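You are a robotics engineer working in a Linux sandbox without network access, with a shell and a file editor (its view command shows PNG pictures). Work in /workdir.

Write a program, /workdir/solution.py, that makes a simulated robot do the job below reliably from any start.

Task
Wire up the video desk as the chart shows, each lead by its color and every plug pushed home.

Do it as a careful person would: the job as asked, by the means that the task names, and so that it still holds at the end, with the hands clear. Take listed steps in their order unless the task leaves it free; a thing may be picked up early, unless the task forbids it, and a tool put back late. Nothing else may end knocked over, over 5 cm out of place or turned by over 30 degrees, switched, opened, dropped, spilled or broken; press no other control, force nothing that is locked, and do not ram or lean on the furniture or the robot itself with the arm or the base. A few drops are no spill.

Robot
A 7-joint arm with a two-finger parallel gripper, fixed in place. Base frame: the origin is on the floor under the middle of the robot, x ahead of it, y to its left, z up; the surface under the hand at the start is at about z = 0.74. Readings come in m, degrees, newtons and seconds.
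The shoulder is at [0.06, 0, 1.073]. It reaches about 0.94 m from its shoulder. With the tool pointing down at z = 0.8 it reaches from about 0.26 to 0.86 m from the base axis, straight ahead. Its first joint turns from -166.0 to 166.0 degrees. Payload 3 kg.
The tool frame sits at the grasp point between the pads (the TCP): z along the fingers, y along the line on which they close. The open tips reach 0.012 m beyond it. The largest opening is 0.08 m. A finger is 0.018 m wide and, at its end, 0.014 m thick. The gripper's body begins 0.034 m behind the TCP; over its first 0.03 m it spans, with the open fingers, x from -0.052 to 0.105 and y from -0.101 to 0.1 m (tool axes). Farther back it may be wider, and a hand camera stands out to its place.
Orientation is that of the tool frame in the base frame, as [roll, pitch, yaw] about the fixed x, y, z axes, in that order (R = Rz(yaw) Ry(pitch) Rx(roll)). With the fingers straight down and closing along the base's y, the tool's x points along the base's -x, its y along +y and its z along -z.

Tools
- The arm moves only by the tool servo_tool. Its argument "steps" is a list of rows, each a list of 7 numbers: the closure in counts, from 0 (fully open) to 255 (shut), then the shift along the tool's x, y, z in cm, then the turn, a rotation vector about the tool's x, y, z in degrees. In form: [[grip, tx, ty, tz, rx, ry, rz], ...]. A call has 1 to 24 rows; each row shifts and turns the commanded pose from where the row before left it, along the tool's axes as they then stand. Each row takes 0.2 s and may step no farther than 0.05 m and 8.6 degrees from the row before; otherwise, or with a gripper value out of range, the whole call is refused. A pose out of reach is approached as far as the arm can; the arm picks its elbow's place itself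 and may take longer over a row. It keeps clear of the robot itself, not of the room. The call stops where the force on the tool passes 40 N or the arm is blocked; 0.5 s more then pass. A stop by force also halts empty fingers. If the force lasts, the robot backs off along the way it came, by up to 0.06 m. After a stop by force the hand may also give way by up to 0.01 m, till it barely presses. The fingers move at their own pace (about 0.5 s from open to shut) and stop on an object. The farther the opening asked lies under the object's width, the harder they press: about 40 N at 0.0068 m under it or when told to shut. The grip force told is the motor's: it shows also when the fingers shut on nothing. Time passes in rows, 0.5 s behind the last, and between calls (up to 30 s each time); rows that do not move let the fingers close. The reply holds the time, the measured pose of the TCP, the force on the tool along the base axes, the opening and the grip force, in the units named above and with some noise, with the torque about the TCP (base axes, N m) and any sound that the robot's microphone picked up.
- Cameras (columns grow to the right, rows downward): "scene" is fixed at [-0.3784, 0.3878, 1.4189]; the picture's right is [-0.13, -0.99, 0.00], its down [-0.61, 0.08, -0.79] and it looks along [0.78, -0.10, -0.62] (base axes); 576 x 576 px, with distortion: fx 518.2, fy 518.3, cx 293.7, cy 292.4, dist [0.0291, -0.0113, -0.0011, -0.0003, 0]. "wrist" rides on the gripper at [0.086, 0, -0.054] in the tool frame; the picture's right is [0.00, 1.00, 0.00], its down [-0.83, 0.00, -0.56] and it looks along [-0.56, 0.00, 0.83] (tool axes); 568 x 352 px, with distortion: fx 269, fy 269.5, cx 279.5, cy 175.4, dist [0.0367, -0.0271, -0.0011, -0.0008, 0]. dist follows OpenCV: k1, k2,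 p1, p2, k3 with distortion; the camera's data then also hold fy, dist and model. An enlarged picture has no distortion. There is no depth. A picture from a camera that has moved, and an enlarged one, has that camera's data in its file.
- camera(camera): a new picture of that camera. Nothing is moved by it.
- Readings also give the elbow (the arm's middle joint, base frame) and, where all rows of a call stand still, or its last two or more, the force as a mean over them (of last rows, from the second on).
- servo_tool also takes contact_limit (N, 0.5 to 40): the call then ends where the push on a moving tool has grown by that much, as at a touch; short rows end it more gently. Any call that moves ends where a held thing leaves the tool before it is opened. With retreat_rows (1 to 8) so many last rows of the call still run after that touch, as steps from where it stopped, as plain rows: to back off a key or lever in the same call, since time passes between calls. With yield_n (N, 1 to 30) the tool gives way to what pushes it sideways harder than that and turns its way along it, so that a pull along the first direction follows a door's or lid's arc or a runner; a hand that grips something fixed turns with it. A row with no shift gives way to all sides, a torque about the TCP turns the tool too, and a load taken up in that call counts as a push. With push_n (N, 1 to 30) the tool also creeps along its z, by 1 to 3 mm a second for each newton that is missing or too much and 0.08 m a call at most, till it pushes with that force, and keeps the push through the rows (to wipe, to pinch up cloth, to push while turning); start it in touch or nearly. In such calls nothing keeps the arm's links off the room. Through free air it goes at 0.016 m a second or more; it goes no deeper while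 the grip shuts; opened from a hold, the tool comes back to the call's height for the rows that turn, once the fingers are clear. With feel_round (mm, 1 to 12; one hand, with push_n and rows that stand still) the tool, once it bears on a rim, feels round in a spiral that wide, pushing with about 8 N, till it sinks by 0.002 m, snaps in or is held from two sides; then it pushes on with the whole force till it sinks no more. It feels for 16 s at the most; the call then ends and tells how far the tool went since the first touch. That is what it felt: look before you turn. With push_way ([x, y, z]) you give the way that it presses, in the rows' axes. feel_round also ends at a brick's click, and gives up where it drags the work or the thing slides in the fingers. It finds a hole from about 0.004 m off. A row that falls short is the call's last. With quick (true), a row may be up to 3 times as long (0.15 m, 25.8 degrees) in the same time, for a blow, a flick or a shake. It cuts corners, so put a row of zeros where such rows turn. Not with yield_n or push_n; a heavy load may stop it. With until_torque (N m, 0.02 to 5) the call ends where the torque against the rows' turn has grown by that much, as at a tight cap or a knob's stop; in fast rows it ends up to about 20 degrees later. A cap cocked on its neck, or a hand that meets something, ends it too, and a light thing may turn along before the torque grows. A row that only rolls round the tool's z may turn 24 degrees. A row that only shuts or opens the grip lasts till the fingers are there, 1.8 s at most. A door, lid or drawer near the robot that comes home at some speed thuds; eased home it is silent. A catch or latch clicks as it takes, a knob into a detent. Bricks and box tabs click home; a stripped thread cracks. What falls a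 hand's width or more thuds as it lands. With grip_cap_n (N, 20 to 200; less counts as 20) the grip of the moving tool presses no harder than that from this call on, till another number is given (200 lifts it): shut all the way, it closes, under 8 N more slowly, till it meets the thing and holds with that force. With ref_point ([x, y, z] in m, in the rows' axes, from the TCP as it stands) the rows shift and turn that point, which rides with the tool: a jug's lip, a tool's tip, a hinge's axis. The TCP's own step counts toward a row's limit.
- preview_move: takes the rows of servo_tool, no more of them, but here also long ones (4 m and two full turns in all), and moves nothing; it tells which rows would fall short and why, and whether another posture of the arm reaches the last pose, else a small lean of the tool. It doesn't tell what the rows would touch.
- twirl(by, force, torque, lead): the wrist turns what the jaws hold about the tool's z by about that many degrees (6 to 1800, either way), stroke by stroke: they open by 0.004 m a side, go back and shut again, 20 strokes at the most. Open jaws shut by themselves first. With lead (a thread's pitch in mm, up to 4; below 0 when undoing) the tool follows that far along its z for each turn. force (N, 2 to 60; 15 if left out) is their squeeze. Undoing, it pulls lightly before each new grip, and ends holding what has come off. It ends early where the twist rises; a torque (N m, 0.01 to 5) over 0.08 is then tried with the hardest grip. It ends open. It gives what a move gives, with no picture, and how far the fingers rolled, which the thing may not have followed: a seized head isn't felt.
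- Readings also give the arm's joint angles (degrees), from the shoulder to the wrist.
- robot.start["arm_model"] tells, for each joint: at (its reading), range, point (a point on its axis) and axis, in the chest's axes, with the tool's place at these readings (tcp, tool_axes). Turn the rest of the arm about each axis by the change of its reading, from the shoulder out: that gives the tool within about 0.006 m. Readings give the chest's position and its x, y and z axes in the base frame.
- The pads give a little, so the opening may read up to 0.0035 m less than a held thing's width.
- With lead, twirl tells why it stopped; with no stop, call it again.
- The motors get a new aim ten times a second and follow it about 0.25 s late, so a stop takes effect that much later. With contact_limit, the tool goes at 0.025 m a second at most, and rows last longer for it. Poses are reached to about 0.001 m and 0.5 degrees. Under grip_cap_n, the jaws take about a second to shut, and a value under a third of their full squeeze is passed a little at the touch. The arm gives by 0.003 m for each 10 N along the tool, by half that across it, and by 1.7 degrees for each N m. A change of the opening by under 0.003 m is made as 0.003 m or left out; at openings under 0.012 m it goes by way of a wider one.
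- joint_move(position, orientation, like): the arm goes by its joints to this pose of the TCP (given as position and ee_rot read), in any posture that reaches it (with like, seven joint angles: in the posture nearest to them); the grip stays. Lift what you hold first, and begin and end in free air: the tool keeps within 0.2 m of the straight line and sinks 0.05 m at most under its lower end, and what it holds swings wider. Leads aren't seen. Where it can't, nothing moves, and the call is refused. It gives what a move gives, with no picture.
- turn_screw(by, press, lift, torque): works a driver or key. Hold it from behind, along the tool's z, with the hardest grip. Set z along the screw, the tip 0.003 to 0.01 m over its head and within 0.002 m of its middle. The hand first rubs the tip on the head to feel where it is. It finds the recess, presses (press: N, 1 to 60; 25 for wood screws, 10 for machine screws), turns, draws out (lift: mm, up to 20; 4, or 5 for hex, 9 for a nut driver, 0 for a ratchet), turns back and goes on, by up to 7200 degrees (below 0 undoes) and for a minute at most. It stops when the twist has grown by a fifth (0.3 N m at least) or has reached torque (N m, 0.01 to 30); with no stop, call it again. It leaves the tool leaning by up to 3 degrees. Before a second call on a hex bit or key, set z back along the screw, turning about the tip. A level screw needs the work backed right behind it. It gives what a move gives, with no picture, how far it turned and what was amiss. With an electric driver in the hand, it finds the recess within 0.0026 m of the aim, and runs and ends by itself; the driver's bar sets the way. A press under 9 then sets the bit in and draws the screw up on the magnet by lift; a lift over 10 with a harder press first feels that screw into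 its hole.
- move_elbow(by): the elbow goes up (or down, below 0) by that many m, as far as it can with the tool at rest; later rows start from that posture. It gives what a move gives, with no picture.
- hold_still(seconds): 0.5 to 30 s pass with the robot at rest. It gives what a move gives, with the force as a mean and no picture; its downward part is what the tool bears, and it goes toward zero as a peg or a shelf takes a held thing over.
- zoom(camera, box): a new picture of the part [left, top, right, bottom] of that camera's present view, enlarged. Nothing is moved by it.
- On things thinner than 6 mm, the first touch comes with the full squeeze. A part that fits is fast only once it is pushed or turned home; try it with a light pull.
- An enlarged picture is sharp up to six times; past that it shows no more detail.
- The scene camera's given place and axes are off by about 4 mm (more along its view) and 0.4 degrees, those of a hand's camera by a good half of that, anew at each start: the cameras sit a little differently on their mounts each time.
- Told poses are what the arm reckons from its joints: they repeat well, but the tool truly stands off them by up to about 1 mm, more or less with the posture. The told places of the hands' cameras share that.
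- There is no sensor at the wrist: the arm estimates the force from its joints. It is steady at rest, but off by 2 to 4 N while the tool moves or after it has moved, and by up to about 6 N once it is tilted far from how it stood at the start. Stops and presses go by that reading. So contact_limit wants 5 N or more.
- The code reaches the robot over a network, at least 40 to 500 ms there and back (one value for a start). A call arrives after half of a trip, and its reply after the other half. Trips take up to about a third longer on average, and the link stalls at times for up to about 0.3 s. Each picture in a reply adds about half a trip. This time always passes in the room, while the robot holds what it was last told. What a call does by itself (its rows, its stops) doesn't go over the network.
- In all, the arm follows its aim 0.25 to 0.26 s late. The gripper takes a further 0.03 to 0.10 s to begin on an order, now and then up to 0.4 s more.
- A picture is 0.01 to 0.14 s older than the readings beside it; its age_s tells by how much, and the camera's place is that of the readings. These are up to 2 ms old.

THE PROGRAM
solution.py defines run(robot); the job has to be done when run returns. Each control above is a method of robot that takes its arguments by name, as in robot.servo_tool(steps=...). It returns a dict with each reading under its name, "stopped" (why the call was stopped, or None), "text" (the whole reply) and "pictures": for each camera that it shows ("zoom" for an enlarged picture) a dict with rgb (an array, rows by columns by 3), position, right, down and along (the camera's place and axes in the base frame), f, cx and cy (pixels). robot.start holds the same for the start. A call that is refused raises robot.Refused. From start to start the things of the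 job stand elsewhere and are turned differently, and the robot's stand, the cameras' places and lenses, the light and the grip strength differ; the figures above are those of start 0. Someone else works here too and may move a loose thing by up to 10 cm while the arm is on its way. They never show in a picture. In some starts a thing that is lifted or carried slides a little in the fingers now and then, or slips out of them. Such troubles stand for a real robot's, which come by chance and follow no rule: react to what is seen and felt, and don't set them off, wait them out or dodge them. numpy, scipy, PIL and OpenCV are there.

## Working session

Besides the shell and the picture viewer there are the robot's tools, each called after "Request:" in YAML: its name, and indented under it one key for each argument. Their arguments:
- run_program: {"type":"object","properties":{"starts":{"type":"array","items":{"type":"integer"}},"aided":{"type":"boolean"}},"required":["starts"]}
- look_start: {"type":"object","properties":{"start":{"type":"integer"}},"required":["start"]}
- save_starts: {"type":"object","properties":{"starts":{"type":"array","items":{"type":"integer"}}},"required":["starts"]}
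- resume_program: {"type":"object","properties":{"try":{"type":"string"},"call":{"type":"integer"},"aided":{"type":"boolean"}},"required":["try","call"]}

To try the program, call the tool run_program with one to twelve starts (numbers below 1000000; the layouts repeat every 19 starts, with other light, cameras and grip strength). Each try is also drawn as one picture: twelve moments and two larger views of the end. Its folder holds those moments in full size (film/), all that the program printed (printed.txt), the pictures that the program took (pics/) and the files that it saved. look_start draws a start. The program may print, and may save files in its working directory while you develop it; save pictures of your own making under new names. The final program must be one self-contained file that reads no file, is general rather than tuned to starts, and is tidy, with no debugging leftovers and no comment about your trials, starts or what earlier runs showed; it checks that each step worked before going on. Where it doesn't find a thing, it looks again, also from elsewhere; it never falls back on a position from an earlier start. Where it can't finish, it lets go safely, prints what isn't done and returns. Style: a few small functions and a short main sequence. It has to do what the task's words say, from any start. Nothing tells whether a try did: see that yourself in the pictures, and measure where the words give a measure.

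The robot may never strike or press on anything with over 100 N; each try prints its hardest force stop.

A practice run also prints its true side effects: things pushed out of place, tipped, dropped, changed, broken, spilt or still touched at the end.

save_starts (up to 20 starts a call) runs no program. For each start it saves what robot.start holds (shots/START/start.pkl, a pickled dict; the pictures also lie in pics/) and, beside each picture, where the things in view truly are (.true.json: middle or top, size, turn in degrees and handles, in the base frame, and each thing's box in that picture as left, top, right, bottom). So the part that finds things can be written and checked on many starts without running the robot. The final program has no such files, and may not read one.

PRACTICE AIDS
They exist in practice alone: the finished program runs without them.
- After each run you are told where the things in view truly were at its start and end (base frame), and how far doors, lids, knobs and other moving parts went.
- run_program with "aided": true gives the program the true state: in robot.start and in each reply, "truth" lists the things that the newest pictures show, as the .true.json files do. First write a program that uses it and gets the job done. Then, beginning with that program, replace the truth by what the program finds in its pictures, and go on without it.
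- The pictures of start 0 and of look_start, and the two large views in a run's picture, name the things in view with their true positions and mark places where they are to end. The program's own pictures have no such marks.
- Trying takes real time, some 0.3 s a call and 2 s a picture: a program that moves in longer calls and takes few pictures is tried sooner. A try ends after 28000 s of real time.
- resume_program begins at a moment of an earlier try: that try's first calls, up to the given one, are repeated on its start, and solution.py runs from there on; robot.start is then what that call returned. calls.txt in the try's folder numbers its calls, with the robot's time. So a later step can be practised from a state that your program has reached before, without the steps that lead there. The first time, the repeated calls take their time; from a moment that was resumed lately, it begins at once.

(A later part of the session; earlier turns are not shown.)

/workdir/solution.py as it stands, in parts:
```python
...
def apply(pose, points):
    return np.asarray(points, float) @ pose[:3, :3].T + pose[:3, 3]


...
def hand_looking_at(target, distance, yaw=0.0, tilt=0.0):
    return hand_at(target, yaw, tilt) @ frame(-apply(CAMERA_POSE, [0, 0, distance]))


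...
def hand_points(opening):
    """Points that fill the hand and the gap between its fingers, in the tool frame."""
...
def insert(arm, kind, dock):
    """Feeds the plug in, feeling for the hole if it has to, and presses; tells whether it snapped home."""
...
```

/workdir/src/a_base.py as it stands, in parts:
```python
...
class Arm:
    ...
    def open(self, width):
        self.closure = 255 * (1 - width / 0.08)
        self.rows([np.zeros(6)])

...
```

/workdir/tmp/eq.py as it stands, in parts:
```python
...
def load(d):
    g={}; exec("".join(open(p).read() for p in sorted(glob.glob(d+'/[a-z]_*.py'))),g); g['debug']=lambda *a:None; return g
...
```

View /workdir/tmp/end_a.png

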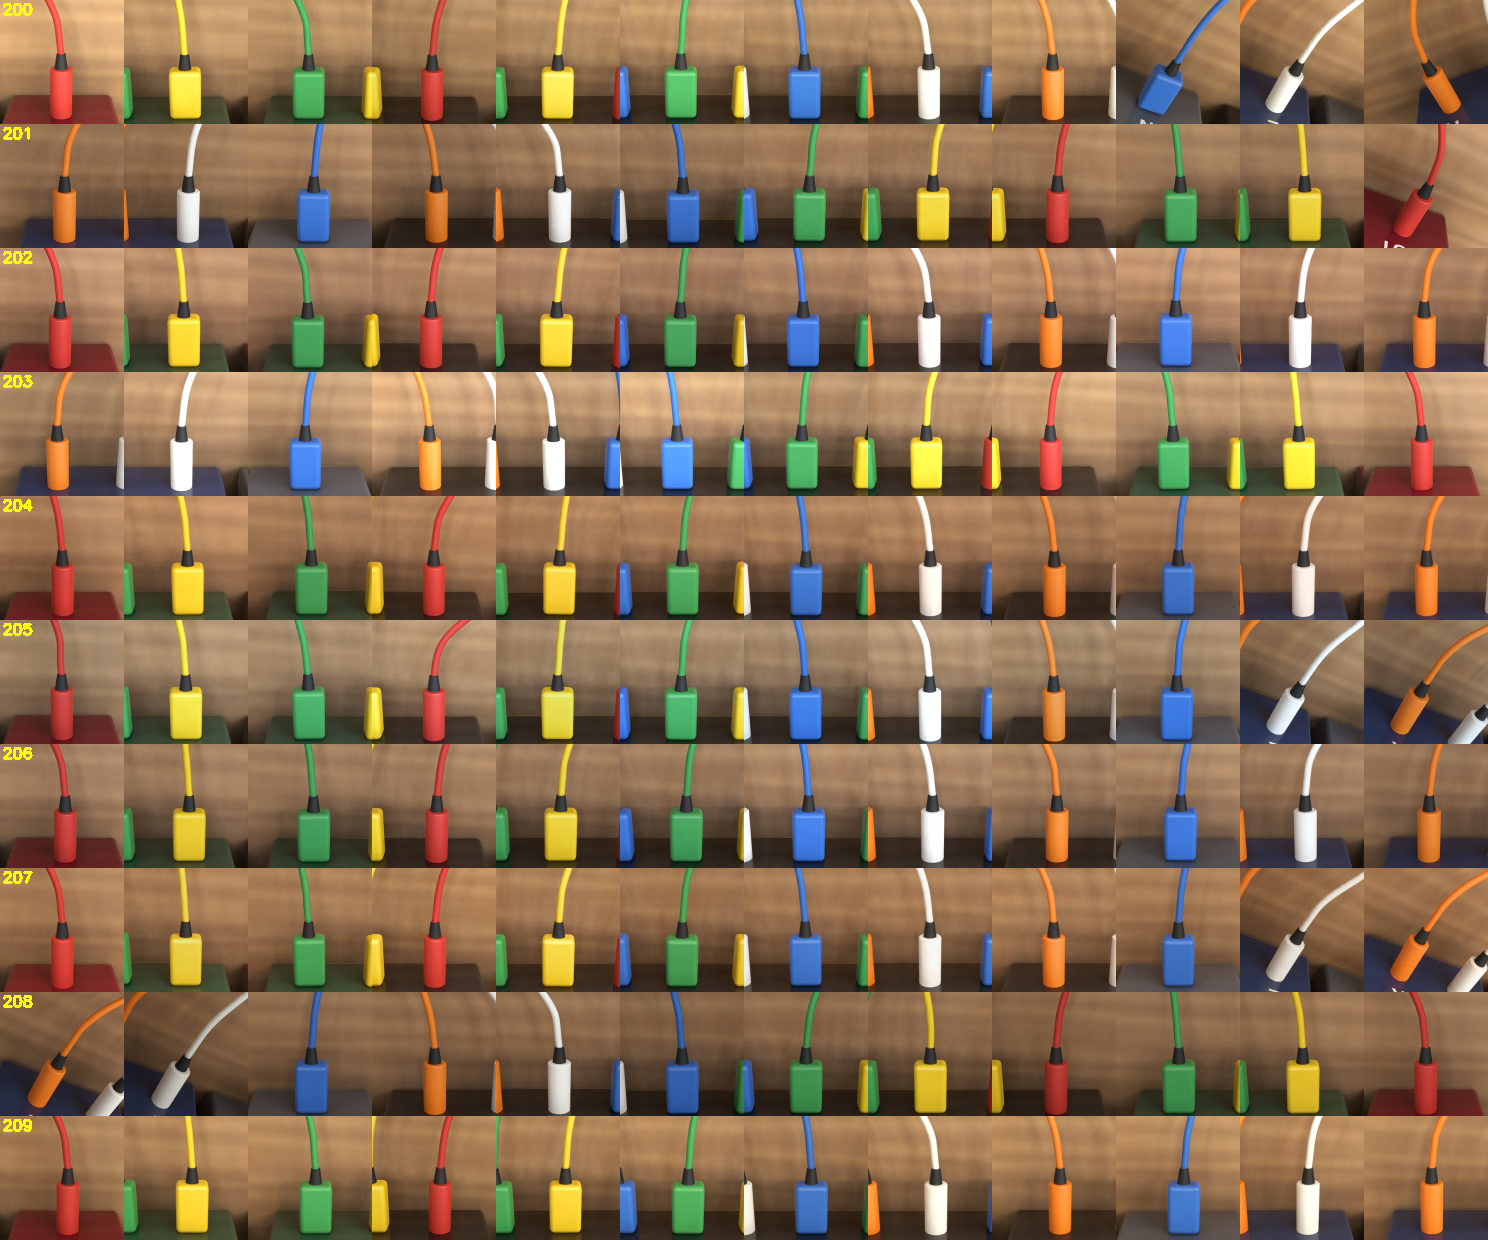

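View /workdir/tmp/end_b.png

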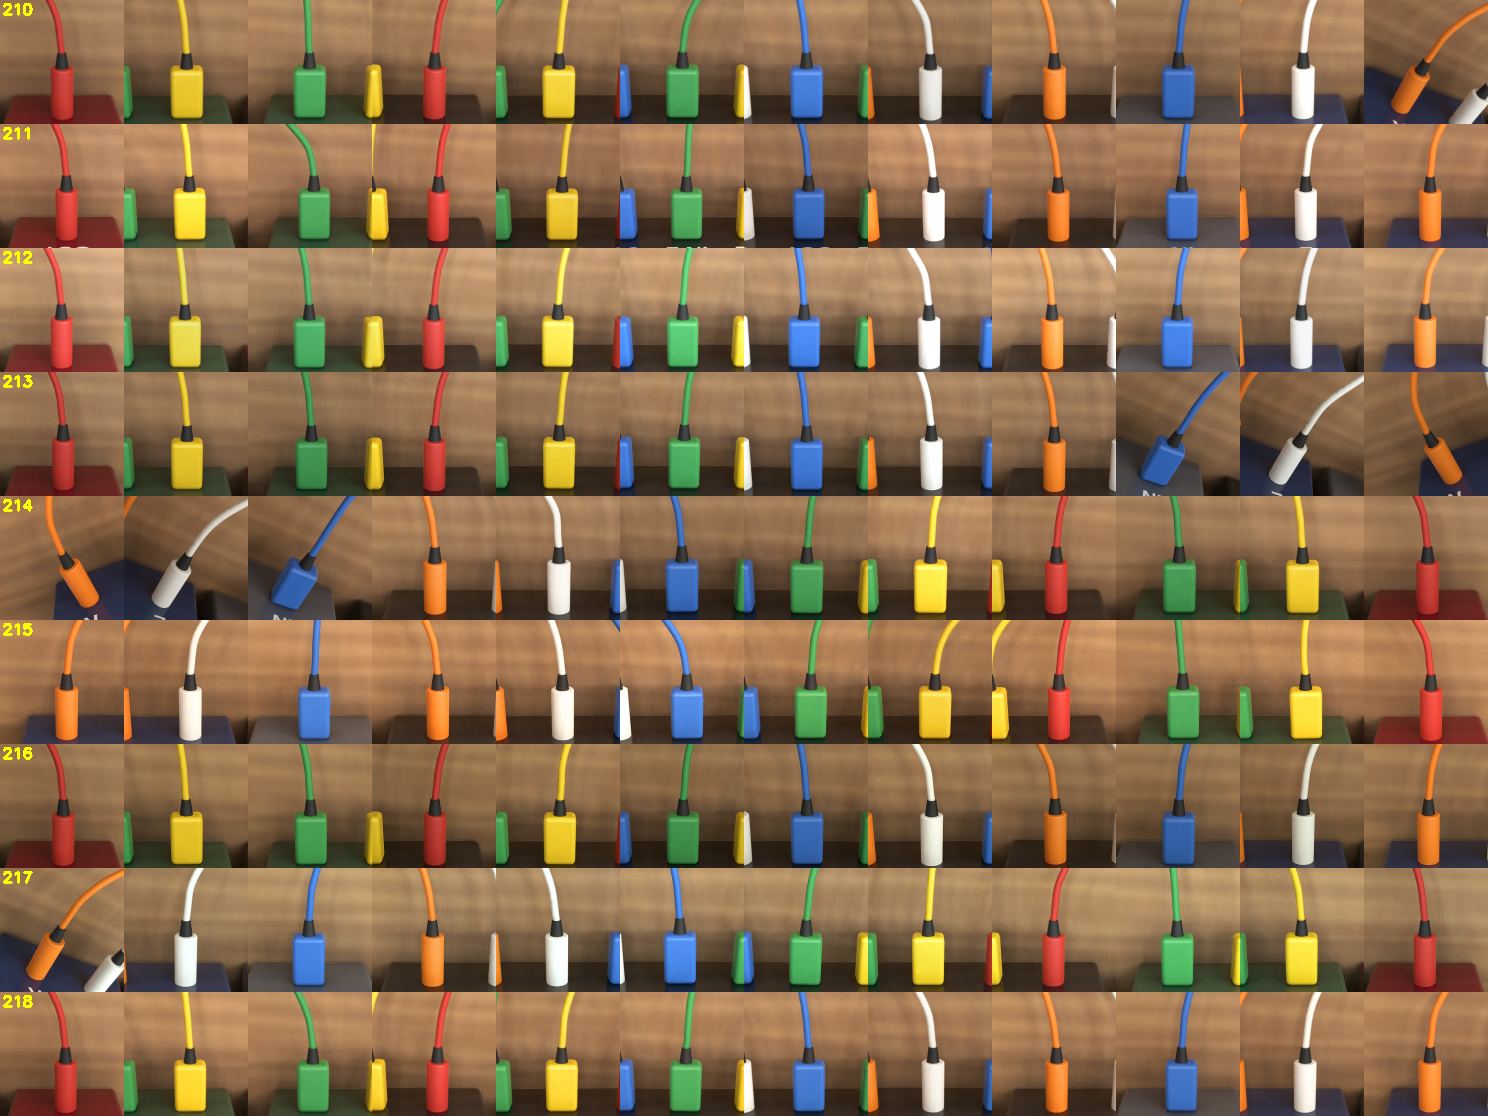

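```bash
cd /workdir; python3 - <<'E'
import glob
for d in sorted(glob.glob('runs/039_*')+glob.glob('runs/040_*')):
    calls=[l.split() for l in open(d+'/calls.txt')]
    js=[i for i,c in enumerate(calls) if c[3]=='joint_move']
    starts=js[::3]+[len(calls)]
    out=[]
    for a,b,last in zip(starts,starts[1:],js[2::3]):
        z=sum(c[3]=='zoom' for c in calls[last+2:b])
        out.append(f"{z}")
    print(d[-3:],len(js)//3,len(js)%3,' '.join(out))
E
```

```text
200 13 0 2 2 2 2 2 2 2 2 2 2 2 2 12
201 13 0 2 2 2 2 2 2 2 2 2 2 2 2 12
202 15 0 2 2 2 2 2 2 2 2 1 1 2 2 2 2 12
203 15 0 2 2 2 2 1 2 2 2 2 1 2 2 2 2 12
204 16 0 0 1 2 2 2 2 2 2 2 2 1 2 2 2 2 12
205 15 0 2 2 2 2 2 2 1 2 1 2 2 2 2 2 12
206 15 0 2 2 2 2 2 2 2 1 2 2 2 1 2 2 12
207 16 0 2 2 2 1 3 2 2 2 2 1 2 2 2 2 2 12
208 15 0 2 2 2 2 1 2 2 2 2 0 2 2 2 2 12
209 17 0 2 2 2 2 1 1 2 2 1 2 2 1 2 2 2 2 12
210 15 0 2 2 2 2 2 2 2 2 1 1 2 2 2 2 12
211 14 0 0 2 2 2 2 2 2 2 2 2 2 2 2 12
212 16 0 2 2 2 2 1 1 2 2 2 2 1 2 2 2 2 12
213 19 0 1 2 1 2 2 2 1 2 1 2 1 0 2 2 2 2 2 2 12
214 16 0 2 1 2 1 2 2 2 2 2 1 2 2 2 2 2 12
215 16 0 2 1 2 2 1 4 2 2 2 2 1 2 2 2 2 12
216 15 0 2 2 2 2 2 2 2 1 2 1 2 2 2 2 12
217 14 0 2 2 2 2 2 2 2 2 2 1 2 2 2 12
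218 14 0 2 2 2 2 2 2 2 2 1 2 2 2 2 12
```

View /workdir/runs/040_start213/film.png

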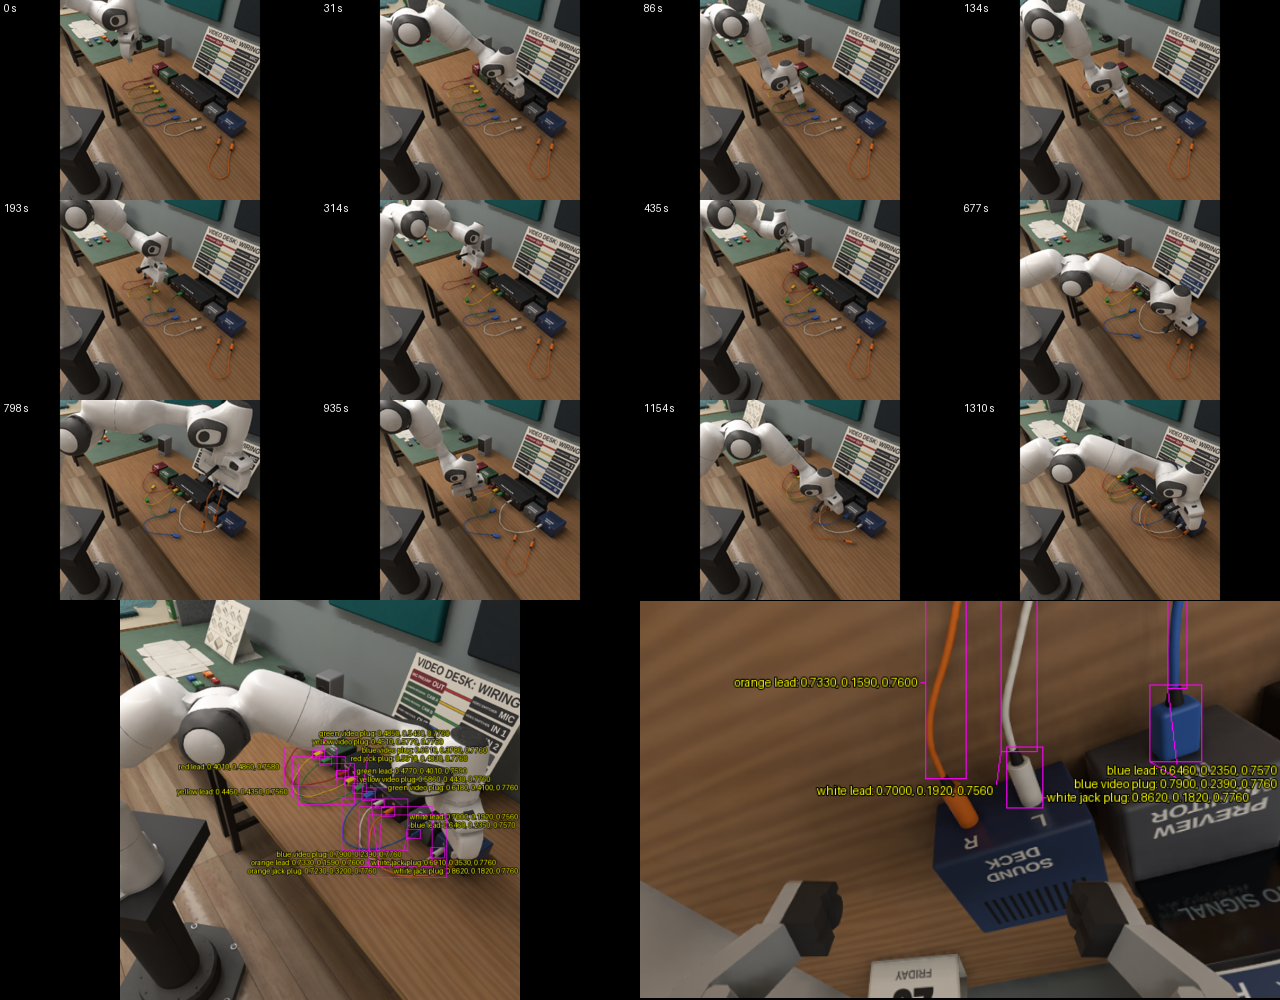

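```bash
cd /workdir; python3 - <<'E'
import glob,cv2,json,numpy as np
rows=[]
for d,k in (('runs/039_start207',3),('runs/040_start215',4)):
    calls=[l.split() for l in open(d+'/calls.txt')]
    js=[i for i,c in enumerate(calls) if c[3]=='joint_move'][::3]
    print(d,' '.join(f'{c[1]}{c[3][0]}' for c in calls[js[k]:js[k+1]+1]))
    zs=sorted([p for p in glob.glob(d+'/pics/*.png') if 'zoom' in p],key=lambda p:int(p.split('/')[-1].split('_')[0]))
    zi=[i for i,c in enumerate(calls) if c[3]=='zoom']; assert len(zs)==len(zi),(len(zs),len(zi))
    sel=[p for p,i in zip(zs,zi) if js[k]<i<js[k+1]+6]
    print(len(sel))
    ims=[cv2.resize(cv2.imread(p),(380,236),interpolation=cv2.INTER_AREA) for p in sel]+[np.zeros((236,380,3),np.uint8)]
    rows+= [np.hstack(ims[:4]),np.hstack(ims[4:8])]
cv2.imwrite('tmp/mish.png',np.vstack(rows))
for d in sorted(glob.glob('runs/039_*')+glob.glob('runs/040_*')):
    p=sorted(glob.glob(d+'/pics/*_zoom.json'),key=lambda p:int(p.split('/')[-1].split('_')[0]))[-1]
    j=json.load(open(p)); print(d[-3:],np.round(j['position'],3),end='; ')
E
python3 - <<'E'
import sys; sys.path.insert(0,'/workdir')
import solution as s, numpy as np
for yaw,tilt in ((0, -12), (25, 5), (-25, 5), (0, 15)):
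    h=s.hand_looking_at([-0.025,0,s.SOCKET_Z],0.21,yaw,tilt); pts=s.apply(h,s.hand_points(0.08)); print(np.round(h[:3,3],3),'lowest',pts[:,2].min().round(3))
E
```

```text
runs/039_start207 217.3j 217.5z 219.7j 220.0z 222.7j 223.0z 231.5s 231.7z 235.0s 237.7s 239.1s 241.2s 242.4s 243.5s 245.0s 247.9s 250.6s 252.9s 255.8s 257.3s 258.4s 266.8s 267.9s 270.4s 272.0j
7
runs/040_start215 315.6j 316.0z 318.4j 318.9z 321.5j 321.9z 328.7s 329.1z 332.4s 334.8s 336.3s 338.9s 340.3s 341.6s 345.2s 346.5s 355.0s 356.4s 359.4s 360.8j
7
200 [0.758 0.09  0.938]; 201 [0.127 0.65  0.94 ]; 202 [ 0.491 -0.48   0.972]; 203 [ 0.506 -0.189  0.972]; 204 [0.72  0.044 0.97 ]; 205 [ 0.803 -0.027  0.938]; 206 [0.72  0.114 0.971]; 207 [ 0.801 -0.026  0.939]; 208 [0.296 0.54  0.972]; 209 [0.686 0.079 0.971]; 210 [ 0.55  -0.534  0.94 ]; 211 [0.721 0.114 0.971]; 212 [0.686 0.079 0.972]; 213 [0.76 0.09 0.94]; 214 [0.33  0.577 0.971]; 215 [0.224 0.613 0.972]; 216 [0.685 0.08  0.971]; 217 [0.26  0.576 0.971]; 218 [ 0.491 -0.48   0.971]; [-0.031  0.     0.16 ] lowest 0.146
[-0.063 -0.018  0.152] lowest 0.14
[-0.063  0.018  0.152] lowest 0.14
[-0.087  0.     0.143] lowest 0.129
```

View /workdir/tmp/mish.png

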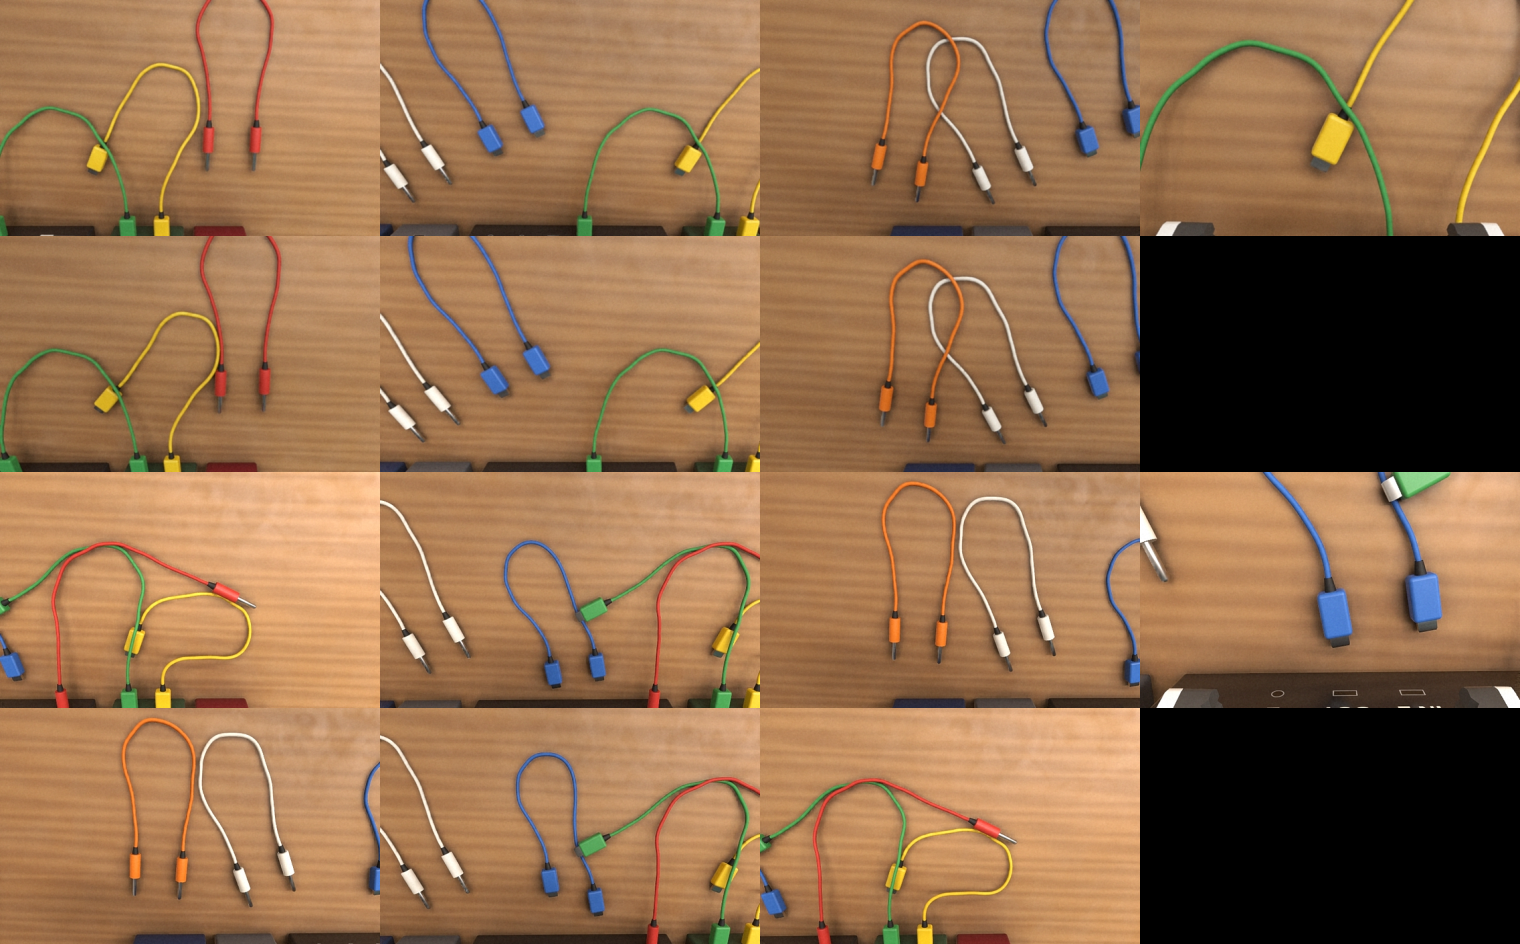

